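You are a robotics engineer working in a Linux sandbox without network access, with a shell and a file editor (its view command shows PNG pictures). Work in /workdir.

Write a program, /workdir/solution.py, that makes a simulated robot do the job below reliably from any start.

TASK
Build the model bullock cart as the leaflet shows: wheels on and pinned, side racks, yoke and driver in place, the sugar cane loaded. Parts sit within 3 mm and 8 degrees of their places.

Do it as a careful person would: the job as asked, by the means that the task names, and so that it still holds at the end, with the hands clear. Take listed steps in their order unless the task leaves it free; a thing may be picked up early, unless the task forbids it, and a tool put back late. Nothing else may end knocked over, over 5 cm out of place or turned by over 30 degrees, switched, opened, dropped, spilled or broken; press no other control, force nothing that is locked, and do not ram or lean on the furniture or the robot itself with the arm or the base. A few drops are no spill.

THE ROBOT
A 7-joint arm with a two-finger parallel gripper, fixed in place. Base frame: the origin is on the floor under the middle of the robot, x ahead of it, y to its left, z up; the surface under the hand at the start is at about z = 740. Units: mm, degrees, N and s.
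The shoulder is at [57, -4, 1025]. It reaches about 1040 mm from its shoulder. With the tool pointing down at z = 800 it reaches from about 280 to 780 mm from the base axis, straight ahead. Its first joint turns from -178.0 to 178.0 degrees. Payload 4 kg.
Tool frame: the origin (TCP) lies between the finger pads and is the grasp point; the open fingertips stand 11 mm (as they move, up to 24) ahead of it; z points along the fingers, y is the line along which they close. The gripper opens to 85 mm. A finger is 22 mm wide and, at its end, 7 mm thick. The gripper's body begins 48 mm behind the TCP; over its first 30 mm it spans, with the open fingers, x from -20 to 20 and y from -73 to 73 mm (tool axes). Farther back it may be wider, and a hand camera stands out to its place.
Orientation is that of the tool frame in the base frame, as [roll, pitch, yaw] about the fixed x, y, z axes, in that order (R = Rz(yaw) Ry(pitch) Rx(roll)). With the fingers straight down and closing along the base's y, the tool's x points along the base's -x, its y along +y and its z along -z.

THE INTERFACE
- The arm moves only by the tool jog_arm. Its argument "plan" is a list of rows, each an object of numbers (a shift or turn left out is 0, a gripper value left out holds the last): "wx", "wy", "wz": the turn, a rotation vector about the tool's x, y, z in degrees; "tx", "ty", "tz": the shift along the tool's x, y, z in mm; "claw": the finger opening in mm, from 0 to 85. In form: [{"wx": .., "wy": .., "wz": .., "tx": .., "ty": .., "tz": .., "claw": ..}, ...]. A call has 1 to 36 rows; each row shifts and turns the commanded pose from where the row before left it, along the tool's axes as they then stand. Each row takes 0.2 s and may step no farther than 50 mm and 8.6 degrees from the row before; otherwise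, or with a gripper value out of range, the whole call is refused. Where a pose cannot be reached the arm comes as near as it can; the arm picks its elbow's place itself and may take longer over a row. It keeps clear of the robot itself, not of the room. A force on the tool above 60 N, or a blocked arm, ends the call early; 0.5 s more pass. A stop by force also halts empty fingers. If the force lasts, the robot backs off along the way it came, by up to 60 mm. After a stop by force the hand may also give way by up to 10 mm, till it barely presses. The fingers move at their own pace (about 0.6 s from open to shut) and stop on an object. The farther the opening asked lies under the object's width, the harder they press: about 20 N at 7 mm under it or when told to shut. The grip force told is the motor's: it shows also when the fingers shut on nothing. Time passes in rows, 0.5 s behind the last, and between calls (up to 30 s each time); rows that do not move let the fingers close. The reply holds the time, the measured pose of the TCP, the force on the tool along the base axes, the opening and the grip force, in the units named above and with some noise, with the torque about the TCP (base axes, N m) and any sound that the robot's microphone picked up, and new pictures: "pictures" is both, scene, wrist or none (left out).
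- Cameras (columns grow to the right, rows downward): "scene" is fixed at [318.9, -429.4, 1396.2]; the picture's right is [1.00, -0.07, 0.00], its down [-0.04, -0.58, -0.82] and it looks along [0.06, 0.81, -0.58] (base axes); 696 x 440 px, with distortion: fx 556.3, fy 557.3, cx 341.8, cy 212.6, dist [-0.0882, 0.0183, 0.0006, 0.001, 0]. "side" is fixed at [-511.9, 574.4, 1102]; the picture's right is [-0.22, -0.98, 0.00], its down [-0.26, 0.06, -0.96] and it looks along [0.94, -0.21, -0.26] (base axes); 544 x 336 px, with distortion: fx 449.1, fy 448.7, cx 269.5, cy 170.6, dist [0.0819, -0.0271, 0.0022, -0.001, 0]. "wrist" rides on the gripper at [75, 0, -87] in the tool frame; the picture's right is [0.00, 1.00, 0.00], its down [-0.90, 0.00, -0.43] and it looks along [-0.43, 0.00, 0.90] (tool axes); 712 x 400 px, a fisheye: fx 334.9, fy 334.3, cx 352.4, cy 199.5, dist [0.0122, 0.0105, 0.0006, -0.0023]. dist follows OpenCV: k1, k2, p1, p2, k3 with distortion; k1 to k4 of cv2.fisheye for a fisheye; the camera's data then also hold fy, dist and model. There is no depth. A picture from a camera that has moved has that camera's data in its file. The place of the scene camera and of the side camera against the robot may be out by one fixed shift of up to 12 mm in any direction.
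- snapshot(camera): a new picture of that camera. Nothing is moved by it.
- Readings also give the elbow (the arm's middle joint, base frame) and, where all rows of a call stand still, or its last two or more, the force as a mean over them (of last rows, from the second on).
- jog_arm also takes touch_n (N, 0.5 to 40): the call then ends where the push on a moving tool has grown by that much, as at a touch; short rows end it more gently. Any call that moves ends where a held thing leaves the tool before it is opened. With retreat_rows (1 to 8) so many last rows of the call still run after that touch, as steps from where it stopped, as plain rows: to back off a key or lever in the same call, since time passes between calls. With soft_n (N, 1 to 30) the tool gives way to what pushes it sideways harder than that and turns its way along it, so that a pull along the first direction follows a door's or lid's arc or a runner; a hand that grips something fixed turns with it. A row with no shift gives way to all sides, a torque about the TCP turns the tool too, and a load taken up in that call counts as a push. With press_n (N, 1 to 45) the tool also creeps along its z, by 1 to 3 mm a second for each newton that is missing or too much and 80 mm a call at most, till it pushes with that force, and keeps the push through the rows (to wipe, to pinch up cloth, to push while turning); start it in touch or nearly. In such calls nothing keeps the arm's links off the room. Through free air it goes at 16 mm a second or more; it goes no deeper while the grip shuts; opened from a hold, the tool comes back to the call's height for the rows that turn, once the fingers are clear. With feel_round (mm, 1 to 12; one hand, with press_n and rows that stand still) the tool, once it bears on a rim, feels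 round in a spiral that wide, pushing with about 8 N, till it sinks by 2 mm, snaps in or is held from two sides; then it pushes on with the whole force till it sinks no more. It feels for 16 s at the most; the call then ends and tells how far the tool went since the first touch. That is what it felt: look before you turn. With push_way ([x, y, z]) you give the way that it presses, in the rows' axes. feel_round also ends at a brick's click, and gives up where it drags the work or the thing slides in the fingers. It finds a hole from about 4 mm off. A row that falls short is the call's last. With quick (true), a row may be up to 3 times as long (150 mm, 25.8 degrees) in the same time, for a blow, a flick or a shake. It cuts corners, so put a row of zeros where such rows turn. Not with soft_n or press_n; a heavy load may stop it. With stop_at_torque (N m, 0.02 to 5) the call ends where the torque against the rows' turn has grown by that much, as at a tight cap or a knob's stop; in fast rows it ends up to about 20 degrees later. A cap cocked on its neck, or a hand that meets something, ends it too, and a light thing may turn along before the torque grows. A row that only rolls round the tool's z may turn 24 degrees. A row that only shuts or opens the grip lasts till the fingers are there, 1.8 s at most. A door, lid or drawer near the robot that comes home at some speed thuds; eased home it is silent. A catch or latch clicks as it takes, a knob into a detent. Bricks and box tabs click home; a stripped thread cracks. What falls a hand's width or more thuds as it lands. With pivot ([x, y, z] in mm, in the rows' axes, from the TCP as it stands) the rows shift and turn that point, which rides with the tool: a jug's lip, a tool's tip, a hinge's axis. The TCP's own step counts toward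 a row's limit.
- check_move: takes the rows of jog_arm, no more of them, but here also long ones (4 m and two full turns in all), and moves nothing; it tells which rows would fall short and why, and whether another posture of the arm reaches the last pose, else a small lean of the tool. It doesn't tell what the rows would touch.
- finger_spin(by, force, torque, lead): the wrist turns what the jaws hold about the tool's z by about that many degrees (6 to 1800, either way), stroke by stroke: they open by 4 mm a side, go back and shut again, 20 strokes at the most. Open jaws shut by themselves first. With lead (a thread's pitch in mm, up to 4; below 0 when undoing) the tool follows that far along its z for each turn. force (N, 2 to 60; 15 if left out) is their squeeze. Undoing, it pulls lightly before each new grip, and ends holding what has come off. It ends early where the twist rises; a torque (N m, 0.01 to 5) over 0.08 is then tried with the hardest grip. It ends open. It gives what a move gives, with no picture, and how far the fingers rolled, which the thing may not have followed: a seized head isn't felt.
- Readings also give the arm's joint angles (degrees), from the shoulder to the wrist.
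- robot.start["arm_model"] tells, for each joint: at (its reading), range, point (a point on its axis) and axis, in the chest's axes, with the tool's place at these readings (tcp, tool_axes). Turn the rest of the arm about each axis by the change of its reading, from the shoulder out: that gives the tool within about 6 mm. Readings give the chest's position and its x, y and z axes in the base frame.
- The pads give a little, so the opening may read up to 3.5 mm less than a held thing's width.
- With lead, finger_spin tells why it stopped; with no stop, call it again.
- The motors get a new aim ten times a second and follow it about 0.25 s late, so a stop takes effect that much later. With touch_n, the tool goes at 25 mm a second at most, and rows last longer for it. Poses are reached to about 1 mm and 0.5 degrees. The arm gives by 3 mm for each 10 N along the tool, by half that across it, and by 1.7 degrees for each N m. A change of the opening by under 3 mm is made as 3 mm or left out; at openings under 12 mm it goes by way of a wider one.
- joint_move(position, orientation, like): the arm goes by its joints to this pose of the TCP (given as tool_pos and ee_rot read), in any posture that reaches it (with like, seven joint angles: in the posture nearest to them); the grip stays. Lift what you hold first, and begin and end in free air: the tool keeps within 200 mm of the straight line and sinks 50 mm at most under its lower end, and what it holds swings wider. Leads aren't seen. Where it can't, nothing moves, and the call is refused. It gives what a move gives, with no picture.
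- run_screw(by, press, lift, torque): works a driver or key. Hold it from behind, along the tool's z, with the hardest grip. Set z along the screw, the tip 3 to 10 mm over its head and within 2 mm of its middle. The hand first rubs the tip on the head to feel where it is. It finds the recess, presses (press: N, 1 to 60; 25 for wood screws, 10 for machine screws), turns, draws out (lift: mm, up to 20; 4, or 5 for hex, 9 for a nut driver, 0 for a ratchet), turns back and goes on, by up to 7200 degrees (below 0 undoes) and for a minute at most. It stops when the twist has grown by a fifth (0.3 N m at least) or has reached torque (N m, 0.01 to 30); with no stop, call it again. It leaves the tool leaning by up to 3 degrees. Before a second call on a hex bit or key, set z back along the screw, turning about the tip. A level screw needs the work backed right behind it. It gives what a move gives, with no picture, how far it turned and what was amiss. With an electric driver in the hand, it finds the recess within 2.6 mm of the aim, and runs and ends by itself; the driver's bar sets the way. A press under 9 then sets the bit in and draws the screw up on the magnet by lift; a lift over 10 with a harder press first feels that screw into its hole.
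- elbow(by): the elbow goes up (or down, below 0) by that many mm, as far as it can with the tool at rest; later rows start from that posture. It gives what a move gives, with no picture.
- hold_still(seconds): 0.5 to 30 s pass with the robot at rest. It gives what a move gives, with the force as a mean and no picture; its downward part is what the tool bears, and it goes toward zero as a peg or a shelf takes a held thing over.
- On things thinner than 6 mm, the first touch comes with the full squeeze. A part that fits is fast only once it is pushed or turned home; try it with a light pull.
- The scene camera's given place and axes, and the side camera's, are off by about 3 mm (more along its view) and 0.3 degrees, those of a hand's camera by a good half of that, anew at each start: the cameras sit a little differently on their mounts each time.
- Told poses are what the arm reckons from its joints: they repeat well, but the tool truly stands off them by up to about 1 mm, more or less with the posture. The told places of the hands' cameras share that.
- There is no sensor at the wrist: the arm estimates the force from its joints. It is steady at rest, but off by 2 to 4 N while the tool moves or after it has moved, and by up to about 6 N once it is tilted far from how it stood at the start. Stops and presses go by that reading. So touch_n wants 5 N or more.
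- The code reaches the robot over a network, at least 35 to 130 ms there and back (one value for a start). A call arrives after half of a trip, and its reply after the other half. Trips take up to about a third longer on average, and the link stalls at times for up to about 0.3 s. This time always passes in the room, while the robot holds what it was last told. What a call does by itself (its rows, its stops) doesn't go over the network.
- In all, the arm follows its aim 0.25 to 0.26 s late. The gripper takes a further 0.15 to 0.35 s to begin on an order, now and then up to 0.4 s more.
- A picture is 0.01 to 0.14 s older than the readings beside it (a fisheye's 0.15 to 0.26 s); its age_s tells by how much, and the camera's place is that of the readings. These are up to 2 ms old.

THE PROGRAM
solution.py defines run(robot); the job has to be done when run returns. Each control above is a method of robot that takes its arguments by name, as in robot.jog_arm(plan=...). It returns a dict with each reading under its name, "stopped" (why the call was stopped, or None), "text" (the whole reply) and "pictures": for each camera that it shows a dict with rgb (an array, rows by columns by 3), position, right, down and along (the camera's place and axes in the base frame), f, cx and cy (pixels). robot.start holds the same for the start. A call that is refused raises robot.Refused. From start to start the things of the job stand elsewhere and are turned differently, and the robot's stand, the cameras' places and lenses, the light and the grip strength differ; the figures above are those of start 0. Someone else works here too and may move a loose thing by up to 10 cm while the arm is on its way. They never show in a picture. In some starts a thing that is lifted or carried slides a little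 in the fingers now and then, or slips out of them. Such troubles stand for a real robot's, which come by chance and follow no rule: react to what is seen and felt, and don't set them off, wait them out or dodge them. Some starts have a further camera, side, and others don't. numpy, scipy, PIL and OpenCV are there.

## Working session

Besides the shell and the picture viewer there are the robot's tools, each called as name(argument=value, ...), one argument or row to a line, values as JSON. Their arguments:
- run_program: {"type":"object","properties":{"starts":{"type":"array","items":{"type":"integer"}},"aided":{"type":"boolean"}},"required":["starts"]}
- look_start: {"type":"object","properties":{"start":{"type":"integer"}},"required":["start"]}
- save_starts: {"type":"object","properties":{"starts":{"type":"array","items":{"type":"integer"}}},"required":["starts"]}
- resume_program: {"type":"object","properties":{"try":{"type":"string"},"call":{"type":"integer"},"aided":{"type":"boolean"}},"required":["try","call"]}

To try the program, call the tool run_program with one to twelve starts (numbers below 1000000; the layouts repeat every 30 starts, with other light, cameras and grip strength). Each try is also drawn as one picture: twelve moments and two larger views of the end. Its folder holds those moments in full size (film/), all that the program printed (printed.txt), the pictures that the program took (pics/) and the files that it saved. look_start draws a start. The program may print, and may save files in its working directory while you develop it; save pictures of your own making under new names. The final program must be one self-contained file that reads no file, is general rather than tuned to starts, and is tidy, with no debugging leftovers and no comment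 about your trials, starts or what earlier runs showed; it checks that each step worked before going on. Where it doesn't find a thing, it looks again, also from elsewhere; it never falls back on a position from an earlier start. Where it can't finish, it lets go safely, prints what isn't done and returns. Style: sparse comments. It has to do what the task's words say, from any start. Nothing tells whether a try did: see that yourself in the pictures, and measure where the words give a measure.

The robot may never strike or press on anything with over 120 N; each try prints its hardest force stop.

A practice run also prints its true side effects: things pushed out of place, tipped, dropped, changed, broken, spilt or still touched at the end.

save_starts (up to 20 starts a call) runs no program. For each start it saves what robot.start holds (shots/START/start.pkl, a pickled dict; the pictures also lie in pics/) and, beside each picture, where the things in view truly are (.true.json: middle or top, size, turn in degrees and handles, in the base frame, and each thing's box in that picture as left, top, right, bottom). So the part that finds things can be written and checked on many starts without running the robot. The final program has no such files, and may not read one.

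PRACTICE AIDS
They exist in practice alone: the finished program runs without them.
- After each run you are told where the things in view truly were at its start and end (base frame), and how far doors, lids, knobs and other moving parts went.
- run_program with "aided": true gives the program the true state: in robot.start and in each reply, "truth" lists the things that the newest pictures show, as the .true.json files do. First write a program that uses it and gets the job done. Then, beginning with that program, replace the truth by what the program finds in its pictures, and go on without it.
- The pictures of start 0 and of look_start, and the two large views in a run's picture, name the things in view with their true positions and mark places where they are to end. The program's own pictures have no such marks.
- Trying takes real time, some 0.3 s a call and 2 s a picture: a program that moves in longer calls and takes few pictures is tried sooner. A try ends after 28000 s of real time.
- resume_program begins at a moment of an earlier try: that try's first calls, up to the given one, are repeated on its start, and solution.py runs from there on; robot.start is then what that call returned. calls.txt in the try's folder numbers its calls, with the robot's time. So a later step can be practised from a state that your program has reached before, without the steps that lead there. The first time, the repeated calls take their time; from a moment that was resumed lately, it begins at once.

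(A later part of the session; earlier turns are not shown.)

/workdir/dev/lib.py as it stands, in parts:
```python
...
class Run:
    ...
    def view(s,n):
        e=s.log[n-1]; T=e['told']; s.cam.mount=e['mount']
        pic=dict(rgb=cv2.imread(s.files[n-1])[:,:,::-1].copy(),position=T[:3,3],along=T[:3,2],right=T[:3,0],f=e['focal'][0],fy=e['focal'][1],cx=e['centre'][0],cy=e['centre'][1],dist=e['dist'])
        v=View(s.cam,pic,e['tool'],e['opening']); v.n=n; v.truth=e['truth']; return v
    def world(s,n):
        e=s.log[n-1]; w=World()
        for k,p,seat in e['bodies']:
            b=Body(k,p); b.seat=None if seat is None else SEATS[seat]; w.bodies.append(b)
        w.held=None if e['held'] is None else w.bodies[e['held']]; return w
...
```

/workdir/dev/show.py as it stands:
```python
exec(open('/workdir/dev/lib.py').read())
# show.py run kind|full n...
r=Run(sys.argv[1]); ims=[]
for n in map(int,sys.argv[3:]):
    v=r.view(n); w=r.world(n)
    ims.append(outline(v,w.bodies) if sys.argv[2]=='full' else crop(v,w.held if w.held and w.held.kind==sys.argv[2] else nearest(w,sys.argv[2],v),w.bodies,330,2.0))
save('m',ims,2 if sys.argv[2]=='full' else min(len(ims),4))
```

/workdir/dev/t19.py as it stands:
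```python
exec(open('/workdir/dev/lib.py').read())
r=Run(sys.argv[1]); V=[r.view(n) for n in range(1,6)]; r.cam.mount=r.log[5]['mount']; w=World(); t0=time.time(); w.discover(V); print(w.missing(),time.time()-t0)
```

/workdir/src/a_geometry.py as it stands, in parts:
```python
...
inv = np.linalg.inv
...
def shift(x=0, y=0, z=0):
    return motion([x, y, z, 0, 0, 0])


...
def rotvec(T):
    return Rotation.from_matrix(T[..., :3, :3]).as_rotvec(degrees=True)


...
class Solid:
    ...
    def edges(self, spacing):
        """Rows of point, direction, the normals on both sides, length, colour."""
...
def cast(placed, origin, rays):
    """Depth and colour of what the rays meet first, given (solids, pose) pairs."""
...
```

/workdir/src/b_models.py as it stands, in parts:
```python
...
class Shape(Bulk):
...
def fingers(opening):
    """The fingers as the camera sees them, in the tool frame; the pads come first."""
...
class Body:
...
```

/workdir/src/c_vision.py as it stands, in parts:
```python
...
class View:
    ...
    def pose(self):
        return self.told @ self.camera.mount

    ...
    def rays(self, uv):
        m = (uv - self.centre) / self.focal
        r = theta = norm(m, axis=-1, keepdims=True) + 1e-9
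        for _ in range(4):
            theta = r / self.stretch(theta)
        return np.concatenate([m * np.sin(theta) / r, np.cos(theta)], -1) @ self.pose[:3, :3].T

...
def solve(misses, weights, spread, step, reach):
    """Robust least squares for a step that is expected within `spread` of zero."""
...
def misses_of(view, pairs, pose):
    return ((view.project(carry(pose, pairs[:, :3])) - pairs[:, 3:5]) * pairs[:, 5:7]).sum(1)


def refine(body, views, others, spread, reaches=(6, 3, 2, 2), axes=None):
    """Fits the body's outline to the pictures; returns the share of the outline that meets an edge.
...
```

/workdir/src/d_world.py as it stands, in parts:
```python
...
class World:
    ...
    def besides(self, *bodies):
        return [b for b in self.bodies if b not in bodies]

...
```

```bash
cd /workdir; cat runs/009_start3/printed.txt | cut -c1-220
```

```text
found cart 1,2,3,4,5 [596.5 400.8 739.5] 1.20 0.96 0.94 0.85 err [ 1.6  1.  -0.4] tilt 0/0
found board 1,2,3,4,5 [766.4 136.5 739.2] 1.48 0.84 0.80 0.98 err [ 437.4 -411.5  -10.8] tilt 0/0
found board 1,2,3,4,5 [329.1 549.6 739.1] 2.49 0.61 0.61 0.96 err [  0.1   1.6 -10.9] tilt 0/0
found leaflet 1,2,3,4,5 [702.1 486.  739. ] 1.21 0.83 0.78 0.58 
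found cane 1,2,3,4,5 [859.1 141.7 764.8] 0.15 0.79 0.77 0.83 err [ 13.1   1.7 -15.2] tilt 1/0
found rack 1,2,3,4,5 [739.4 237.2 772.1] 0.22 0.81 0.76 0.99 err [ 1.4  0.2 -0.9] tilt 1/0
found rack 1,2,3,4,5 [786.5 199.1 769.8] 0.23 0.75 0.70 0.98 err [ 2.5  0.1 -3.2] tilt 0/0
found wheel 1,2,3,4,5 [349.9 363.  779.3] 0.78 0.86 0.71 0.92 err [-0.1  1.  -2.7] tilt 90/11
found wheel 1,2,3,4,5 [337.  613.7 786.5] 0.47 0.75 0.69 0.93 err [ 1.   1.7 -1.5] tilt 90/1
found yoke 1,2,3,4,5 [691.1 101.3 772.7] 0.50 0.93 0.70 0.91 err [ 1.1  0.3 -1.3] tilt 3/0
found driver 1,2,3,4,5 [560.7  76.1 767.6] 0.33 0.86 0.67 0.95 err [ 0.7  0.1 -2.4] tilt 1/0
found pin 1,2,3,4,5 [247.6 524.4 759.5] 0.47 0.98 0.88 0.94 err [ 0.6  1.4 -0.5] tilt 0/0
found pin 1,2,3,4,5 [251.7 380.7 752.1] 0.72 0.80 0.77 0.95 err [-0.3  0.7 -1.9] tilt 0/0
locate wheel 6,7 [348.4 362.1 781.4] 0.28 0.78 0.49 0.93 err [-1.6  0.1 -0.6] tilt 90/11
PICK wheel call 16 t 55 grip 0 open 28 slope 0 roll -0 cost 4
preclose wheel 6,7,8 [348.3 362.2 781.6] 0.38 0.77 0.45 0.93 err [-1.7  0.2 -0.4] tilt 90/11
  closed 12.0
  off grip [ 0.8 -0.7  0.4  0.3 -0.  -0.1]
  track 9 k 3 1.57/1.52 [-0.9 -0.9  3.5  0.1 -0.9 -0.3] err [-1.5 -0.9 -3.7] tilt 90/11
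  track 10 k 0 1.56/1.56 [ 0.1 -0.1 -0.3 -0.2  0.2  0.5] err [-2.2 -0.8 -2.8] tilt 90/10
locate cart 10 [595.3 400.1 739.6] 0.30 0.82 0.79 0.95 err [ 0.4  0.2 -0.6] tilt 0/0
  track 11 k 0 1.65/1.65 [-0.1  0.3 -0.3 -0.2 -0.2  0.3] err [-1.3 -1.2 -2.8] tilt 90/10
locate cart 10,11 [595.2 400.  739.8] 0.54 0.80 0.77 0.93 err [ 0.3  0.1 -0.3] tilt 0/0
PUT wheel call 32 drop 0 open 24 slope 1 roll 20 cost 13
locate cart 12 [599.4 397.4 739.9] 0.24 0.80 0.76 0.92 err [ 0.3 -0.7 -0.2] tilt 0/0
  engage 0 pushed 5.0 [ 4.2 -2.6  0.1] False
locate cart 13 [604.5 394.1 739.5] 0.24 0.77 0.73 0.91 err [-0.2 -0.  -0.4] tilt 0/0
  engage -0.8 pushed 6.0 [ 5.1 -3.3 -0.4] False
locate cart 14 [609.1 391.1 739.8] 0.24 0.76 0.71 0.90 err [ 0.1 -0.2 -0.1] tilt 0/0
  engage 0.8 pushed 5.6 [ 4.6 -3.   0.3] False
locate cart 15 [613.2 389.  739.7] 0.24 0.77 0.73 0.88 err [-0.1 -0.5 -0.2] tilt 0/0
  engage -1.6 pushed 4.6 [ 4.1 -2.1 -0.1] False
locate cart 16 [616.7 386.4 740. ] 0.24 0.77 0.72 0.91 err [ 0.4 -0.4  0.1] tilt 0/0
  engage 1.6 pushed 4.4 [ 3.5 -2.6  0.2] False
Trying again: the wheel doesn't go onto the axle
  track 20 k 0 1.59/1.59 [-0.2  0.  -0.3 -0.1 -0.2  0.6] err [-2.1 -1.2 -3.8] tilt 90/10
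locate cart 20 [617.2 386.6 739.5] 0.30 0.80 0.77 0.94 err [ 0.7 -0.2 -0.4] tilt 0/0
  track 21 k 0 1.61/1.61 [-0.  -0.  -0.3  0.   0.   0.3] err [-2.5 -0.5 -3.3] tilt 90/10
locate cart 20,21 [617.  386.6 739.5] 0.55 0.80 0.76 0.92 err [ 0.6 -0.3 -0.5] tilt 0/0
PUT wheel call 79 drop 0 open 24 slope 1 roll 16 cost 13
locate cart 22 [622.  383.2 740. ] 0.24 0.68 0.64 0.89 err [-0.  -0.5  0.1] tilt 0/0
  engage 0 pushed 6.2 [ 5.  -3.4  0.4] False
locate cart 23 [627.4 379.5 739.8] 0.24 0.71 0.65 0.90 err [-0.1 -0.2 -0.2] tilt 0/0
  engage -0.8 pushed 6.6 [ 5.4 -3.7 -0.2] False
locate cart 24 [631.4 376.  739.7] 0.24 0.72 0.67 0.90 err [-0.4 -0.7 -0.2] tilt 0/0
  engage 0.8 pushed 5.2 [ 3.9 -3.4 -0.1] False
locate cart 25 [631.9 376.1 739.7] 0.22 0.59 0.53 0.93 err [ 0.1 -0.6 -0.3] tilt 0/0
  engage -1.6 pushed 0.2 [0.5 0.1 0. ] False
locate cart 26,27 [646.1 360.5 740.4] 0.67 0.82 0.79 0.93 err [ 0.3 -0.3  0.1] tilt 0/0
locate wheel 26,27 [589.1 408.9 795.2] 0.28 0.75 0.66 0.94 err [-0.9 -0.1  0.2] tilt 90/10
locate cart 26,27 [646.1 360.5 740.4] 0.66 0.82 0.80 0.93 err [ 0.3 -0.3  0.1] tilt 0/0
  seated? wheel [-20.6  -0.4  -1. ] 0.4
Trying again: the wheel doesn't sit right
locate wheel 31,32 [589.  408.7 795. ] 0.28 0.76 0.68 0.96 err [-1.  -0.3 -0. ] tilt 90/10
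PICK wheel call 124 t 235 grip 1 open 28 slope 0 roll 12 cost 5
preclose wheel 31,32,33 [589.1 408.9 795. ] 0.39 0.79 0.69 0.95 err [-0.9 -0.1  0. ] tilt 90/10
  closed 12.0
  off grip [ 0.3 -0.1 -0.6 -0.1  0.  -0.2]
  track 34 k 1 1.55/1.54 [-0.8 -0.7  1.3 -0.2 -1.  -0.3] err [-2.1 -0.  -2.2] tilt 90/10
  track 35 k 0 1.62/1.62 [-0.1 -0.4  0.1 -0.1 -0.1  0.4] err [-1.6 -0.5 -1.6] tilt 90/9
locate cart 35 [646.2 359.5 739.1] 0.30 0.82 0.79 0.93 err [ 0.4 -1.2 -1. ] tilt 0/0
  track 36 k 0 1.61/1.61 [-0.3  0.  -0.  -0.1 -0.4  0.2] err [-1.5  0.  -2. ] tilt 90/8
locate cart 35,36 [646.  359.9 739.9] 0.53 0.77 0.73 0.92 err [ 0.2 -0.8 -0.3] tilt 0/0
PUT wheel call 142 drop 0 open 24 slope 1 roll 13 cost 25
locate cart 37 [646.3 359.3 739.7] 0.22 0.62 0.55 0.93 err [ 0.4 -1.1 -0.2] tilt 0/0
  engage 0 pushed 0.6 [ 0.3 -0.5 -0.1] False
locate wheel 38,39 [606.2 394.6 794.5] 0.27 0.73 0.60 0.90 err [-0.8 -0.4 -0.5] tilt 90/8
locate cart 38,39 [648.8 357.7 739.6] 0.71 0.78 0.77 0.93 err [ 0.3 -0.4 -0.5] tilt 0/0
  seated? wheel [-2.3 -0.4 -1.1] 0.5
Trying again: the wheel doesn't sit right
locate wheel 43,44 [607.6 395.7 794.5] 0.37 0.88 0.74 0.82 err [ 0.6  0.7 -0.5] tilt 90/8
locate cart 43,44 [650.6 357.7 739.5] 0.55 0.96 0.91 0.92 err [ 1.7 -0.2 -0.7] tilt 0/0
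  seated? wheel [-2.8  0.3 -0.5] 0.1
Trying again: the wheel doesn't sit right
locate wheel 48,49 [606.2 394.9 794.6] 0.27 0.72 0.61 0.91 err [-0.8 -0.1 -0.4] tilt 90/8
PICK wheel call 176 t 334 grip 1 open 17 slope 0 roll 13 cost 17
preclose wheel 48,49,50 [606.4 395.2 794.9] 0.37 0.74 0.64 0.93 err [-0.6  0.2 -0.1] tilt 90/8
  closed 12.0
  off grip [-0.  -0.4 -0.5  0.1 -0.  -0.2]
  track 51 k 3 1.57/1.54 [-0.9 -0.9  2.   0.4 -1.  -0.2] err [-1.4 -0.  -2.3] tilt 90/8
  track 52 k 0 1.64/1.64 [-0.2  0.1  0.  -0.2 -0.2  0.2] err [-1.6 -0.2 -2.4] tilt 89/6
locate cart 52 [649.3 357.1 739.3] 0.30 0.78 0.76 0.95 err [ 0.6 -0.8 -0.7] tilt 0/0
  track 53 k 0 1.58/1.58 [-0.2 -0.  -0.1 -0.1 -0.3  0.1] err [-2.3 -0.8 -2. ] tilt 90/6
locate cart 52,53 [649.1 357.3 740. ] 0.52 0.71 0.68 0.91 err [ 0.4 -0.6 -0.1] tilt 0/0
PUT wheel call 193 drop 0 open 24 slope 1 roll 12 cost 19
locate cart 54 [652.5 354.2 739.9] 0.22 0.62 0.56 0.89 err [-0.2 -0.6  0.1] tilt 0/0
  engage 0 pushed 4.9 [ 3.4 -3.1 -0.1] False
locate cart 55 [653.6 354.  739.8] 0.22 0.60 0.55 0.89 err [-0.3 -0.8 -0.2] tilt 0/0
  engage -0.8 pushed 0.9 [ 1.1 -0.2 -0.1] False
locate cart 56,57 [661.3 344.7 740.4] 0.67 0.82 0.79 0.94 err [ 0.1 -0.1  0.1] tilt 0/0
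locate wheel 56,57 [613.9 390.6 795.6] 0.27 0.77 0.66 0.90 err [-1.1  0.6  0.6] tilt 90/7
locate cart 56,57 [661.3 344.7 740.4] 0.67 0.83 0.80 0.94 err [ 0.1 -0.2  0.1] tilt 0/0
  seated? wheel [-11.7  -0.3  -0.7] 0.5
Trying again: the wheel doesn't sit right
locate wheel 61,62 [613.8 390.4 794.6] 0.27 0.76 0.67 0.93 err [-1.2  0.4 -0.4] tilt 90/7
PICK wheel call 222 t 416 grip 1 open 28 slope 0 roll 10 cost 7
preclose wheel 61,62,63 [613.7 390.5 794.8] 0.38 0.77 0.68 0.93 err [-1.3  0.5 -0.2] tilt 90/7
  closed 12.0
  off grip [-0.8 -0.5  0.1  0.1  0.   0. ]
  track 64 k 1 1.59/1.58 [-0.8 -0.7  1.3  0.3 -0.9 -0.1] err [-2.5 -0.7 -1.7] tilt 90/7
  track 65 k 0 1.52/1.52 [ 0.2 -0.3  0.2  0.   0.2  0.1] err [-1.9 -0.4 -2.4] tilt 90/6
locate cart 65 [661.4 343.8 739.1] 0.30 0.84 0.81 0.92 err [ 0.3 -1.  -1. ] tilt 0/0
  track 66 k 0 1.61/1.61 [ 0.3 -0.3  0.3 -0.   0.4  0. ] err [-1.9  0.1 -2.2] tilt 90/6
locate cart 65,66 [661.3 344.1 739.7] 0.53 0.78 0.74 0.91 err [ 0.1 -0.7 -0.5] tilt 0/0
PUT wheel call 238 drop 0 open 24 slope 1 roll 11 cost 19
locate cart 67 [660.9 343.8 739.7] 0.22 0.64 0.56 0.87 err [-0.3 -0.9 -0.4] tilt 0/0
  engage 0 pushed 0.0 [-0.4 -0.3 -0. ] False
locate wheel 68,69 [623.  382.9 796.3] 0.27 0.73 0.58 0.93 err [-1.  -0.1  1.3] tilt 90/6
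locate cart 68,69 [661.5 345.2 740.1] 0.71 0.74 0.72 0.93 err [ 0.3  0.4 -0.1] tilt 0/0
  seated? wheel [ 0.1 -0.   0.1] 0.5
locate wheel 70,71 [336.3 613.5 787.1] 0.33 0.79 0.75 0.87 err [ 0.3  1.5 -0.9] tilt 90/1
locate wheel 72,73 [336.7 613.4 786.9] 0.33 0.81 0.77 0.86 err [ 0.7  1.4 -1.1] tilt 90/1
Trying again: the wheel can't be set aside
locate wheel 77,78 [337.3 613.7 787.4] 0.33 0.80 0.77 0.88 err [ 1.3  1.7 -0.6] tilt 90/1
Trying again: the wheel can't be set aside
locate wheel 82,83 [336.  613.7 787.8] 0.33 0.79 0.75 0.80 err [-0.   1.7 -0.2] tilt 90/1
Trying again: the wheel can't be set aside
locate wheel 87,88 [336.4 613.4 787. ] 0.33 0.79 0.75 0.87 err [ 0.4  1.4 -1. ] tilt 90/1
Trying again: the wheel can't be set aside
locate wheel 92,93 [336.4 613.4 787.2] 0.33 0.81 0.77 0.86 err [ 0.4  1.4 -0.8] tilt 90/1
Trying again: the wheel can't be set aside
Not done (the wheel can't be set aside); still to fit: wheel, pin, pin, rack, rack, yoke, driver, cane
```

View /workdir/runs/009_start3/film.png

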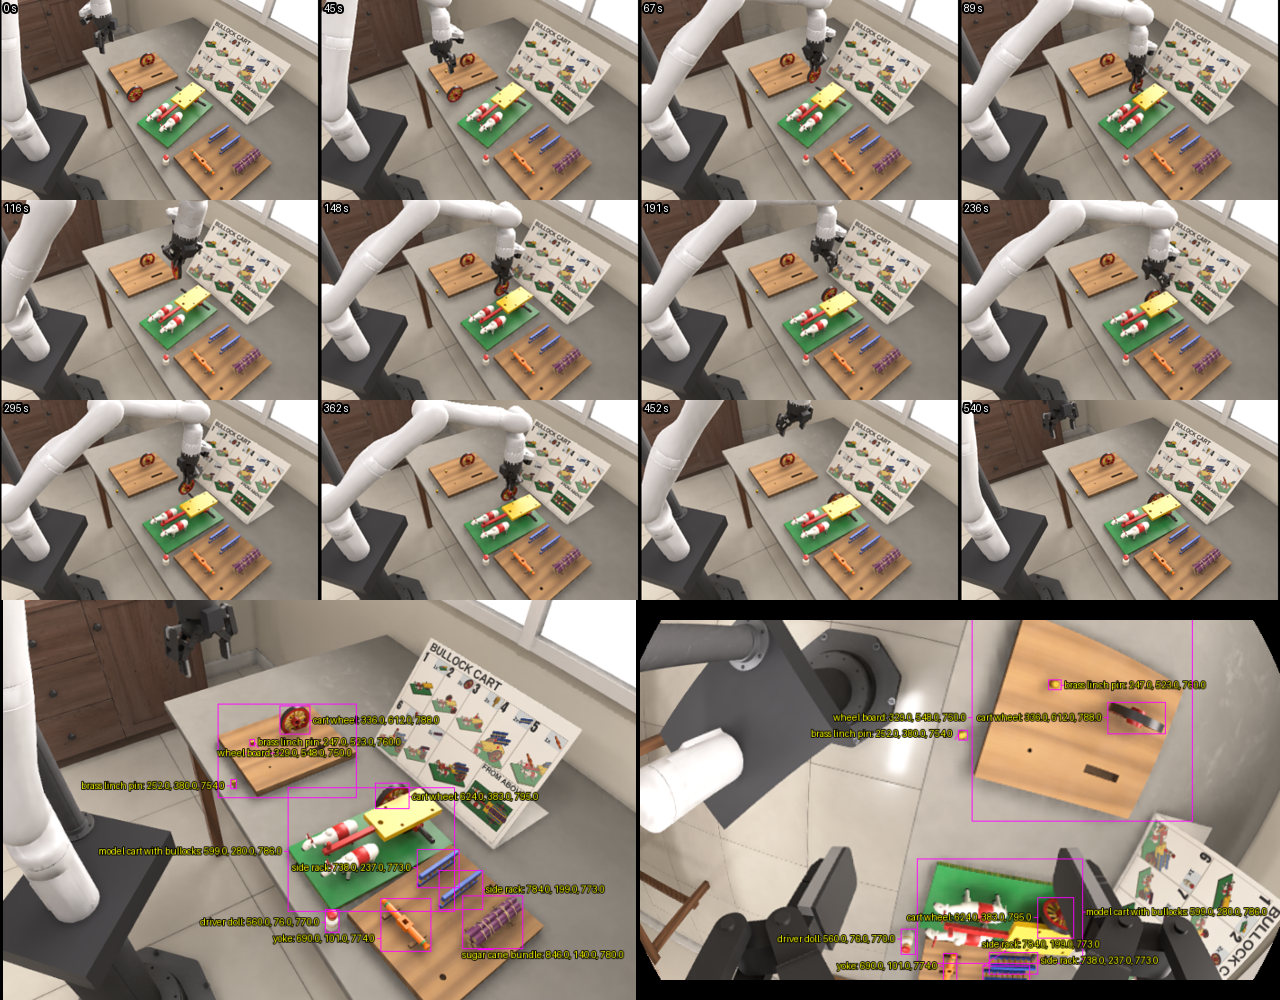

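```bash
cd /workdir; cat runs/009_start27/printed.txt | cut -c1-200 | grep -v "^found"
```

```text
locate wheel 6,7 [304.1 514.7 786.4] 0.26 0.76 0.74 0.96 err [-1.9  0.7 -1.6] tilt 90/1
PICK wheel call 16 t 56 grip 0 open 28 slope 0 roll -19 cost 4
preclose wheel 6,7,8 [303.9 514.7 787. ] 0.36 0.77 0.74 0.95 err [-2.1  0.7 -1. ] tilt 90/1
  closed 11.8
  off grip [-0.5 -0.7 -0.9  0.6  0.   0.1]
  track 9 k 0 1.60/1.60 [ 0.4 -0.8 -0.1  0.   0.5 -0.1] err [-1.6  0.3 -0.7] tilt 90/1
  track 10 k 0 1.54/1.54 [-0.2 -0.3  0.1 -0.1 -0.3  0. ] err [-1.2  1.1 -1.1] tilt 90/1
locate cart 10 [486.2 382.7 739.8] 0.30 0.73 0.70 0.93 err [-0.6  0.7 -0.2] tilt 0/0
  track 11 k 3 1.53/1.51 [-1.  -0.1  1.2 -0.1 -1.1  0.1] err [-2.5 -0.5 -1.6] tilt 90/1
locate cart 10,11 [486.4 382.7 740.1] 0.51 0.67 0.64 0.89 err [-0.6  0.6 -0.1] tilt 0/0
PUT wheel call 34 drop 0 open 24 slope 0 roll -0 cost 40
locate cart 12 [489.1 380.4 739.8] 0.20 0.61 0.56 0.90 err [-0.5  0.2 -0.1] tilt 0/0
  engage 0 pushed 3.7 [ 2.8 -2.3 -0.3] False
locate cart 13 [493.1 377.3 739.9] 0.19 0.64 0.60 0.91 err [-0.6  0.1 -0.1] tilt 0/0
  engage -0.8 pushed 5.0 [ 4.  -3.1  0.1] False
locate cart 14 [496.9 373.  739.9] 0.21 0.61 0.56 0.92 err [ 0.1  0.  -0. ] tilt 0/0
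  engage 0.8 pushed 5.8 [ 3.9 -4.3 -0. ] False
locate cart 15 [497.2 373.1 739.7] 0.21 0.60 0.55 0.90 err [-0.8  0.2 -0.4] tilt 0/0
  engage -1.6 pushed 0.0 [ 0.3  0.1 -0.2] False
locate wheel 16,17 [460.  412.8 794.4] 0.26 0.74 0.58 0.91 err [-2.   0.8 -0.6] tilt 90/4
locate cart 16,17 [497.2 373.6 739.5] 0.76 0.78 0.77 0.96 err [-0.8  0.5 -0.7] tilt 0/0
  seated? wheel [-0.  -0.4 -1.2] 0.0
locate wheel 18,19 [232.6 585.  786.3] 0.27 0.78 0.74 0.96 err [-2.4  0.  -1.7] tilt 90/1
PICK wheel call 72 t 146 grip 1 open 28 slope 0 roll -28 cost 4
preclose wheel 18,19,20 [233.  585.1 787.5] 0.37 0.77 0.74 0.94 err [-2.   0.1 -0.5] tilt 90/1
  closed 11.8
  off grip [ 0.3  0.3 -1.3 -0.1  0.  -0.2]
  track 21 k 0 1.64/1.64 [ 0.7 -1.   0.1 -0.4  0.8 -0.1] err [-1.7  1.4 -0. ] tilt 90/1
  track 22 k 0 1.60/1.60 [-0.3 -0.2  0.1 -0.1 -0.4  0.1] err [-1.2  1.4 -0.4] tilt 90/2
locate cart 22 [497.2 373.6 739.4] 0.27 0.86 0.77 0.93 err [-1.   0.9 -0.7] tilt 0/0
  track 23 k 0 1.53/1.53 [-0.1  0.   0.1  0.  -0.2  0.1] err [-0.9  1.1 -0.8] tilt 90/2
locate cart 22,23 [496.9 373.4 739.4] 0.49 0.85 0.75 0.90 err [-1.2  0.6 -0.6] tilt 0/0
PUT wheel call 83 drop 0 open 18 slope 1 roll 19 cost 34
locate cart 24 [496.9 373.  739.5] 0.20 0.88 0.77 0.89 err [-1.2  0.3 -0.4] tilt 0/0
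  engage 0 pushed -0.1 [-0.1 -0.3  0.1] False
locate wheel 25,26 [533.2 334.6 795.6] 0.27 0.71 0.59 0.93 err [-1.8  0.6  0.6] tilt 90/1
locate cart 25,26 [496.9 373.8 739.4] 0.62 0.83 0.77 0.92 err [-1.2  0.9 -0.7] tilt 0/0
  seated? wheel [-1.   0.1  0.5] 0.3
locate pin 27,28 [400.4 121.9 753.1] 0.35 0.93 0.92 0.99 err [-0.6  0.9 -0.9] tilt 0/0
PICK pin call 101 t 222 grip 1 open 28 slope 0 roll -94 cost 6
preclose pin 27,28,29 [400.6 121.9 754. ] 0.52 0.94 0.93 0.94 err [-0.4  0.9 -0. ] tilt 1/0
  closed 11.8
  off grip [-0.5 -0.5 -0.8  0.2 -0.8 -0. ]
  track 30 k 0 1.43/1.43 [-0.1 -0.2  0.   0.2 -0.2 -0. ] err [-0.2  1.   0.4] tilt 1/0
  track 31 k 1 1.43/1.03 [-0.   0.2  2.3 -0.1  0.1  0.1] err [ 0.9 -0.2 -2. ] tilt 0/1
locate cart 31 [497.3 373.  739.4] 0.25 0.88 0.85 0.99 err [-0.4 -0.1 -0.4] tilt 0/0
  track 32 k 0 1.45/1.45 [-0.2 -0.1 -0.1  0.1 -0.  -0. ] err [ 0.5 -1.1 -2. ] tilt 1/1
locate cart 31,32 [497.1 373.2 739.2] 0.45 0.84 0.80 0.98 err [-0.5  0.1 -0.6] tilt 1/0
PUT pin call 118 drop 0 open 24 slope 2 roll 96 cost 28
  peck [0. 0.] left -0.6 [ 0.7 -0.1] True
locate pin 33,34 [547.9 319.  801.2] 0.28 0.90 0.71 0.93 err [-1.1 -0.  -0.8] tilt 1/5
locate cart 33,34 [497.2 372.9 739.4] 0.49 0.88 0.86 0.99 err [-0.6 -0.  -0.5] tilt 0/0
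  seated? pin [-0.7  0.3  0.4] 0.5
locate pin 35,36 [145.4 495.3 759.6] 0.34 0.99 0.92 0.86 err [-0.6 -0.7 -0.4] tilt 0/0
PICK pin call 135 t 292 grip 2 open 28 slope 0 roll 83 cost 67
preclose pin 35,36,37 [145.6 495.4 759.7] 0.51 0.98 0.92 0.91 err [-0.4 -0.6 -0.3] tilt 0/0
  closed 11.8
  off grip [ 0.2 -0.2  0.1  0.3 -0.2 -0. ]
  track 38 k 0 1.73/1.73 [-0.2 -0.  -0.   0.1 -0.4 -0. ] err [-0.1 -0.5 -0.5] tilt 1/0
  track 39 k 1 1.67/1.02 [-0.3 -0.6 -1.5  0.3 -0.5  0. ] err [-0.1  0.7  0.7] tilt 1/0
locate cart 39 [498.4 373.4 739.1] 0.26 0.94 0.93 0.99 err [ 0.3  0.7 -0.9] tilt 0/0
  track 40 k 0 1.61/1.61 [-0.  -0.2  0.   0.1 -0.1  0. ] err [-0.1  0.9  0.6] tilt 0/2
locate cart 39,40 [498.2 373.4 739.2] 0.48 0.90 0.88 0.99 err [ 0.1  0.7 -0.8] tilt 0/0
PUT pin call 146 drop 4 open 24 slope 2 roll -77 cost 44
  peck [0. 0.] left 1.4 [ 0.2 -0.5] False
locate pin 41,42 [446.5 427.3 800.8] 0.26 0.90 0.71 0.93 err [-1.5  1.3 -1.2] tilt 0/5
locate cart 41,42 [498.3 373.5 739.1] 0.54 0.95 0.94 0.98 err [ 0.1  0.8 -0.9] tilt 0/0
  seated? pin [ 0.1 -1.2  0.3] 0.4
locate rack 43,44 [630.4 196.7 772.1] 0.32 0.74 0.74 0.98 err [-1.6  0.7 -0.9] tilt 1/0
PICK rack call 163 t 350 grip 0 open 24 slope 1 roll 26 cost 5
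preclose rack 43,44,45 [630.2 196.8 772.1] 0.42 0.78 0.78 0.99 err [-1.8  0.8 -0.9] tilt 0/0
  closed 8.1
  off grip [ 0.  -0.2  0.4  0.8 -0.4  0.2]
  track 46 k 0 1.60/1.60 [-0.4 -1.1 -0.3 -0.2 -0.7  0.1] err [-1.3  1.2 -1.3] tilt 1/1
  track 47 k 0 1.70/1.70 [ 0.   0.2 -0.   0.1  0.5 -0.3] err [-1.5  1.  -1.4] tilt 1/1
locate cart 47 [497.1 373.4 739.1] 0.24 0.69 0.65 0.98 err [-0.8  0.5 -0.9] tilt 0/0
  track 48 k 0 1.66/1.66 [ 0.1 -0.2  0.1  0.2  0.5 -0.2] err [-1.1  0.8 -1. ] tilt 0/1
locate cart 47,48 [497.2 373.5 739.4] 0.44 0.67 0.62 0.91 err [-0.8  0.6 -0.9] tilt 0/0
PUT rack call 174 drop 0 open 20 slope 1 roll 6 cost 17
  peck [0. 0.] left 0.0 [0.1 0.2] False
locate rack 49,50 [478.3 393.5 830.5] 0.32 0.81 0.80 0.94 err [-1.7  0.5 -0.5] tilt 1/0
locate cart 49,50 [497.2 373.8 740.2] 0.67 0.80 0.76 0.97 err [-0.8  0.7 -0. ] tilt 0/0
  seated? rack [ 0.5 -0.2 -0.8] 1.6
locate rack 51,52 [672.8 154.6 772.7] 0.32 0.76 0.76 0.91 err [-1.2  0.6 -0.3] tilt 1/0
PICK rack call 190 t 400 grip 2 open 24 slope 1 roll 30 cost 4
preclose rack 51,52,53 [672.6 154.4 771.8] 0.42 0.79 0.79 0.90 err [-1.4  0.4 -1.2] tilt 0/0
  closed 8.1
  off grip [ 0.1 -0.1  1.6  1.2 -0.5  0.2]
  track 54 k 0 1.68/1.68 [-0.2 -0.7 -0.1 -0.5 -0.5 -0.3] err [-1.8  0.6 -1. ] tilt 2/1
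  track 55 k 0 1.68/1.68 [ 0.  -0.2  0.   0.2  0.2  0.3] err [-1.4  0.2 -1. ] tilt 1/1
locate cart 55 [496.4 373.5 737.8] 0.20 0.84 0.82 0.95 err [-1.5  0.5 -2.4] tilt 0/0
  track 56 k 0 1.62/1.62 [-0.  -0.4  0.1  0.1  0.2  0.3] err [-2.   0.9 -1.5] tilt 1/1
locate cart 55,56 [496.6 373.6 738.6] 0.36 0.79 0.76 0.93 err [-1.3  0.6 -1.4] tilt 0/0
PUT rack call 205 drop 0 open 14 slope 1 roll 12 cost 19
  peck [0. 0.] left 0.7 [ 0.6 -0.2] False
locate rack 57,58 [516.6 353.1 830.7] 0.32 0.61 0.50 0.98 err [-1.4  1.1 -0.3] tilt 1/0
locate cart 57,58 [496.6 373.4 738.9] 0.62 0.86 0.84 0.96 err [-1.4  0.5 -1.1] tilt 0/0
  seated? rack [0.2 0.8 0.9] 0.8
locate yoke 59,60 [571.5  66.3 774.4] 0.50 0.74 0.31 0.97 err [-0.5  1.3  0.4] tilt 1/0
PICK yoke call 221 t 450 grip 1 open 34 slope 1 roll -53 cost 6
preclose yoke 59,60,61 [571.5  66.5 774.7] 0.71 0.80 0.45 0.92 err [-0.5  1.5  0.7] tilt 0/0
  closed 18.1
  off grip [-0.  -0.3 -0.2  0.7  0.5 -0.3]
  track 62 k 0 1.78/1.78 [-0.2 -0.9 -0.3  0.8 -0.3 -0.3] err [-0.3  1.3  0.2] tilt 0/0
  track 63 k 0 1.71/1.71 [ 1.6  1.1  0.3 -0.4 -0.6  0. ] err [-0.8  0.6 -0. ] tilt 1/1
locate cart 63 [498.3 373.  738.4] 0.28 0.88 0.81 0.96 err [ 0.5  0.3 -1.1] tilt 0/0
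  track 64 k 0 1.74/1.74 [ 1.4  1.1  0.3 -0.4 -0.6 -0.1] err [0.1 0.3 0.1] tilt 1/0
locate cart 63,64 [498.3 373.  738.8] 0.53 0.90 0.83 0.95 err [ 0.5  0.4 -0.7] tilt 0/0
PUT yoke call 238 drop 0 open 30 slope 1 roll 86 cost 34
  peck [0. 0.] left 18.1 [-0.1 -0.1] True
  peck [0.8 0. ] left 19.2 [0.4 0.4] True
  peck [0.4 0.7] left 19.0 [-0.4  0.4] True
  peck [-0.4  0.7] left 18.5 [ 0.2 -0.3] True
  peck [-0.8  0. ] left 17.7 [ 0.7 -1. ] True
  peck [-0.4 -0.7] left 17.5 [ 0.4 -0. ] True
  peck [ 0.4 -0.7] left 18.8 [ 0.8 -0. ] True
  peck [1.6 0. ] left 18.9 [-0.   0.3] True
  peck [1.3 0.9] left 18.9 [ 0.3 -0.1] True
  peck [0.5 1.5] left 18.9 [ 0.1 -0.7] True
  peck [-0.5  1.5] left 18.9 [0.3 0.3] True
  peck [-1.3  0.9] left 19.0 [0.2 0.6] True
  peck [-1.6  0. ] left 17.9 [ 1.5 -0.8] True
  peck [-1.3 -0.9] left 17.3 [0.9 0.1] True
  peck [-0.5 -1.5] left 1.1 [ 0.5 -0.5] True
locate yoke 65,66 [352.4 238.6 820.8] 0.49 0.81 0.28 0.98 err [-1.6  0.6  0.8] tilt 1/0
locate cart 65,66 [497.3 373.2 738.6] 0.59 0.88 0.82 0.94 err [ 0.4  0.6 -1. ] tilt 0/0
  seated? yoke [0.1 0.  1.2] 0.7
locate driver 67,68 [474.8 174.5 769.2] 0.24 0.85 0.79 0.91 err [-1.2  1.5 -0.8] tilt 0/0
PICK driver call 333 t 625 grip 0 open 39 slope 0 roll -2 cost 5
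preclose driver 67,68,69 [474.7 174.3 769.4] 0.38 0.84 0.77 0.91 err [-1.3  1.3 -0.6] tilt 0/0
  closed 22.6
  off grip [-0.5  0.3 -0.2 -0.2  0.1 -0. ]
  track 70 k 0 1.47/1.47 [-0.1 -1.2 -0.  -0.7  0.2  0.1] err [-1.5  0.8 -0.3] tilt 0/0
  track 71 k 0 1.47/1.47 [-0.3  0.5 -0.   0.6 -0.  -0.1] err [-0.5  1.2 -0.2] tilt 0/0
locate cart 71 [497.8 374.4 739.1] 0.31 0.87 0.85 0.95 err [ 0.6  1.7 -0.9] tilt 0/0
  track 72 k 0 1.56/1.56 [ 0.2  0.6  0.2  0.7  0.  -0. ] err [-0.9 -0.5 -0.7] tilt 1/0
locate cart 71,72 [497.3 373.3 741.1] 0.58 0.86 0.82 0.81 err [0.3 0.5 1. ] tilt 0/0
PUT driver call 347 drop 0 open 35 slope 1 roll 83 cost 9
  peck [0. 0.] left -1.5 [ 0.4 -0.1] False
locate driver 73,74 [443.  323.4 837.4] 0.26 0.74 0.66 0.92 err [-1.   0.4 -0.6] tilt 0/0
locate cart 73,74 [496.9 372.9 739.4] 0.60 0.88 0.85 0.94 err [ 0.   0.1 -0.4] tilt 0/0
  seated? driver [-0.9  1.   0.4] 0.6
  gaze -92.20234199645915 0.01
  gaze -136.20234199645915 0.16
locate driver 79,80 [442.7 323.6 837.4] 0.26 0.79 0.37 0.96 err [-1.3  0.6 -0.6] tilt 0/0
locate cart 79,80 [496.6 373.2 739.5] 0.57 0.82 0.79 0.97 err [-0.2  0.3 -0.4] tilt 0/0
  seated? driver [-1.   1.   0.4] 0.5
  gaze -2.143296081451979 0.18
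  gaze -2.143296081451979 0.18
locate cane 85,86 [732.3  92.4 778.7] 0.24 0.76 0.75 0.75 err [ 1.3  2.4 -1.3] tilt 1/0
PICK cane call 396 t 761 grip 5 open 49 slope 1 roll -140 cost 15
preclose cane 85,86,87 [731.9  92.4 779.1] 0.30 0.72 0.71 0.77 err [ 0.9  2.4 -0.9] tilt 1/0
  closed 34.0
  off grip [ 0.4  0.2 -0.   0.8 -0.   0.1]
  track 88 k 0 1.06/1.06 [ 0.1  0.4  0.6 -0.   0.3  0. ] err [ 0.6  1.9 -1.5] tilt 1/0
  track 89 k 6 1.08/0.97 [ 0.  -1.6  2.   0.9 -0.2  0.3] err [-2.6 -0.4 -3.3] tilt 2/1
locate cart 89 [495.1 373.2 738. ] 0.13 0.94 0.91 0.97 err [-2.  -0.2 -1.7] tilt 0/0
  track 90 k 0 1.11/1.11 [ 0.  -0.  -0.5  0.2 -0.5 -0.2] err [-2.4 -0.1 -2.6] tilt 0/1
locate cart 89,90 [494.8 372.4 737.9] 0.23 0.88 0.85 0.83 err [-2.  -0.9 -1. ] tilt 1/0
PUT cane call 407 drop 0 open 46 slope 1 roll 10 cost 32
  peck [0. 0.] left 0.3 [0.7 0.3] False
locate cane 91,92 [501.3 378.4 832.2] 0.24 0.72 0.72 0.71 err [-2.7  0.4 -0.8] tilt 2/0
locate cart 91,92 [495.8 373.4 738.7] 0.40 0.88 0.85 0.88 err [-1.1 -0.3 -1. ] tilt 0/0
  seated? cane [-0.4  0.1  0.5] 2.4
locate cart 93,94 [497.4 373.7 740.1] 0.52 0.82 0.79 0.85 err [ 0.5 -0.1  0.4] tilt 0/0
final cane 93,94 [502.6 378.6 832.9] 0.25 0.76 0.63 0.70 err [-1.4  0.6 -0.1] tilt 1/0
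  seated? cane [-0.5 -0.2 -0.3] 0.8
final rack 93,94 [516.  353.2 830.7] 0.35 0.83 0.51 0.89 err [-1.   1.2 -0.3] tilt 1/0
  seated? rack [-0.7 -0.5 -0.4] 1.2
final rack 93,94 [478.9 393.6 830.4] 0.42 0.78 0.57 0.92 err [-0.1  0.6 -0.6] tilt 2/0
  seated? rack [ 0.4 -0.3 -0.9] 1.8
final wheel 93,94 [461.3 413.4 795. ] 0.19 0.73 0.48 0.82 err [0.3 0.4 0. ] tilt 91/7
  seated? wheel [ 0.4  0.4 -1.2] 0.8
final wheel 93,94 [533.7 334.4 795.8] 0.17 0.80 0.53 0.92 err [-0.3  0.4  0.8] tilt 91/2
  seated? wheel [-1.  -0.2  0.1] 0.8
final yoke 93,94 [353.1 238.8 821. ] 0.49 0.87 0.29 0.50 err [-0.9  0.8  1. ] tilt 0/0
  seated? yoke [0.4 0.5 0.2] 0.4
final driver 93,94 [443.  323.4 837.9] 0.24 0.70 0.58 0.72 err [-1.   0.4 -0.1] tilt 0/0
  seated? driver [-0.5  0.  -0. ] 0.7
final pin 93,94 [446.3 426.2 801.2] 0.17 0.88 0.78 0.63 err [-1.7  0.2 -0.8] tilt 1/6
  seated? pin [ 0.8 -2.  -1.1] 0.9
final pin 93,94 [547.8 320.6 802.7] 0.16 0.63 0.41 0.88 err [-0.2  1.6  0.7] tilt 0/7
  seated? pin [-1.4  0.6  1.1] 0.6
The cart is built.
```

```bash
cd /workdir; python dev/show.py 009_start3 wheel 8 9 11 12; sed -n 28,40p runs/009_start3/calls.txt | cut -c1-300
```

```text
28 64.2 s jog_arm
29 67.3 s jog_arm
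30 68.2 s jog_arm
31 69.9 s jog_arm
32 70.8 s jog_arm
33 72.3 s jog_arm
34 73.1 s jog_arm
35 73.8 s jog_arm
36 74.6 s jog_arm
37 76.5 s jog_arm
38 77.5 s jog_arm
39 78.8 s jog_arm
40 79.5 s jog_arm
```

View /workdir/pics/m.png

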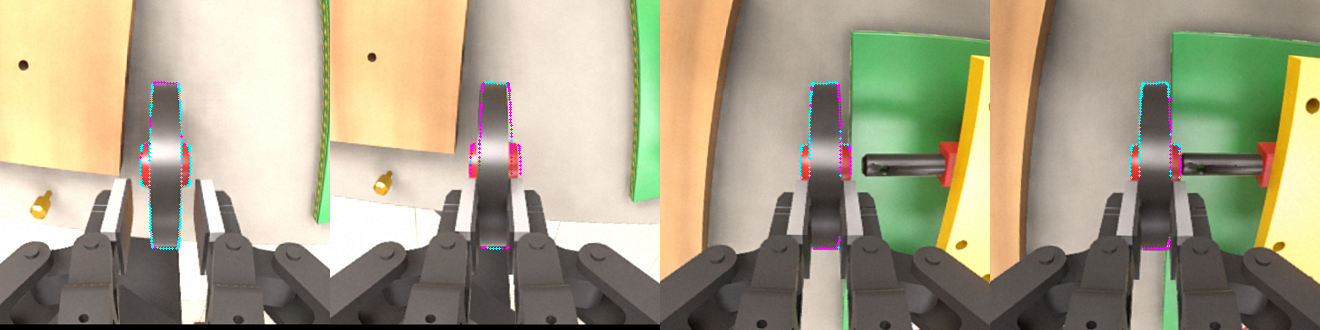

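```bash
cd /workdir; cat > dev/t20.py <<'E'
exec(open('/workdir/dev/lib.py').read())
r=Run(sys.argv[1])
print('mount',r.log[-1]['mount'][:3,3],rotvec(r.log[-1]['mount']).round(2))
np.set_printoptions(precision=2)
for n in range(1,len(r.log)+1):
    v=r.view(n); w=r.world(n)
    if v.opening>60 and n%6: continue
    res=[]
    for side in (0,1):
        F=fingers(round(v.opening,1))
        pads=Shape([F[side],F[2+side]],2,'dark'); b=Body('pads',v.tool,pads)
        def misses(step): return misses_of(v,p,v.tool@shift(*step))
        step=np.zeros(3)
        for reach in (4,3,2):
            b.pose=v.tool@shift(*step)
            v.opening0=v.opening
            rows=pads.edges
            old=View.trace
            View.trace=lambda s,bodies,uv: cast([(x.shape.solids,x.pose) for x in bodies]+[(F[4:],s.tool)],s.pose[:3,3],s.rays(uv))
            p=v.edges(b,[w.held] if w.held else [],reach); View.trace=old
            if len(p)<5: break
            step=solve(misses,p[:,7]*p[:,8],[.3,2,.3],step,reach)
        res.append(step[1])
    out=''
    if w.held:
        b=Body(w.held.kind,w.held.pose); o=refine(b,[v],w.besides(w.held),[1.5,1.5,1.5,1.5,1.5,1.5],(4,3,2,2),v.tool)
        H=inv(v.tool)@b.pose; out='%s %s %.2f'%(b.kind,H[:3,3],o)
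    print(n,'%.1f'%v.opening,'pads y',np.array(res),'mid %.2f'%np.mean(res),out)
E
python dev/t20.py 009_start27
```

```text
mount [-0.2  2.7  2.1] [-0.1  0.1  0.1]
6 85.1 pads y [-1.31 -0.99] mid -1.15 
8 27.8 pads y [-0.82 -1.98] mid -1.40 
9 11.8 pads y [ 0.56 -2.  ] mid -0.72 wheel [ 0.28 -0.9  46.86] 0.99
10 11.8 pads y [ 0.23 -1.21] mid -0.49 wheel [-1.35 -1.15 48.72] 0.94
11 11.8 pads y [ 0.44 -0.91] mid -0.24 wheel [-1.18 -0.91 48.76] 0.91
12 11.8 pads y [ 0.16 -0.97] mid -0.40 wheel [-1.77 -1.27 49.  ] 0.93
13 11.8 pads y [ 0.32 -1.  ] mid -0.34 wheel [-1.62 -1.2  49.11] 0.93
14 11.8 pads y [ 0.5 -0.8] mid -0.15 wheel [-1.49 -0.95 48.77] 0.95
15 11.8 pads y [ 0.32 -0.93] mid -0.31 wheel [-1.51 -1.17 49.12] 0.91
18 85.1 pads y [-1.2  -1.01] mid -1.11 
20 27.8 pads y [-0.56 -1.72] mid -1.14 
21 11.8 pads y [ 0.28 -1.34] mid -0.53 wheel [ 1.02 -1.04 47.33] 0.98
22 11.8 pads y [ 0.1  -1.57] mid -0.73 wheel [-0.67 -1.2  48.97] 0.94
23 11.8 pads y [ 0.42 -2.19] mid -0.88 wheel [ 0.29 -0.95 48.14] 0.83
24 11.8 pads y [ 0.24 -1.49] mid -0.62 wheel [-0.08 -1.15 48.23] 0.89
29 27.8 pads y [ 0.71 -1.04] mid -0.16 
30 11.8 pads y [ 1.81 -0.91] mid 0.45 pin [ 2.87 -0.41 26.58] 0.75
31 11.8 pads y [ 1.98 -1.82] mid 0.08 pin [ 4.08  0.07 26.79] 0.66
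32 11.8 pads y [ 1.8 -2.1] mid -0.15 pin [ 2.87 -0.22 28.13] 0.70
36 85.1 pads y [0.01 0.35] mid 0.18 
37 27.8 pads y [ 1.3  -0.45] mid 0.42 
38 11.8 pads y [ 1.94 -1.83] mid 0.05 pin [-0.21 -0.05 27.8 ] 0.94
39 11.8 pads y [ 1.47 -2.11] mid -0.32 pin [-1.27 -0.74 27.42] 0.97
40 11.8 pads y [ 1.59 -0.92] mid 0.34 pin [-0.66 -0.86 26.52] 0.92
42 85.1 pads y [-0.04 -0.54] mid -0.29 
45 23.7 pads y [-0.66 -1.68] mid -1.17 
46 8.1 pads y [ 0.99 -1.12] mid -0.07 rack [-0.22 -1.26 26.14] 0.88
47 8.1 pads y [ 1.13 -1.09] mid 0.02 rack [-0.28 -0.84 26.47] 0.90
48 8.1 pads y [ 0.64 -1.45] mid -0.41 rack [-0.26 -1.32 26.83] 0.89
53 24.8 pads y [-0.72 -1.61] mid -1.17 
54 8.1 pads y [ 0.96 -1.16] mid -0.10 rack [ 0.09 -0.89 33.47] 0.84
55 8.1 pads y [ 1.02 -1.58] mid -0.28 rack [-0.05 -0.93 34.12] 0.88
56 8.1 pads y [ 0.81 -1.68] mid -0.43 rack [-0.16 -1.13 34.  ] 0.83
60 85.1 pads y [-0.44 -0.97] mid -0.70 
61 34.4 pads y [-0.18 -1.83] mid -1.00 
62 18.1 pads y [ 1.04 -1.89] mid -0.42 yoke [-0.02 -0.94 18.98] 0.95
63 18.1 pads y [ 1.54 -1.34] mid 0.10 yoke [ 1.89  0.18 19.16] 0.91
64 18.1 pads y [ 1.55 -1.38] mid 0.09 yoke [ 1.6   0.17 19.17] 0.91
66 85.1 pads y [-0.47  0.06] mid -0.21 
69 39.6 pads y [-0.28 -1.56] mid -0.92 
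70 22.6 pads y [0.47 1.76] mid 1.12 driver [-0.98 -1.63 16.52] 0.85
71 22.6 pads y [ 1.55 -1.31] mid 0.12 driver [-1.44 -0.7  16.67] 0.84
72 22.6 pads y [ 1.35 -2.34] mid -0.50 driver [-0.48 -0.57 16.4 ] 0.88
78 85.1 pads y [-0.93 -0.38] mid -0.66 
84 85.1 pads y [-1.06 -0.59] mid -0.83 
87 49.2 pads y [0.62 0.07] mid 0.35 
88 34.0 pads y [ 1.84 -1.17] mid 0.33 cane [-59.08   0.38  15.71] 0.67
89 34.0 pads y [ 0.46 -2.14] mid -0.84 cane [-59.55  -1.28  15.31] 0.74
90 34.0 pads y [ 0.42 -0.55] mid -0.06 cane [-57.98  -1.28  15.72] 0.68
```

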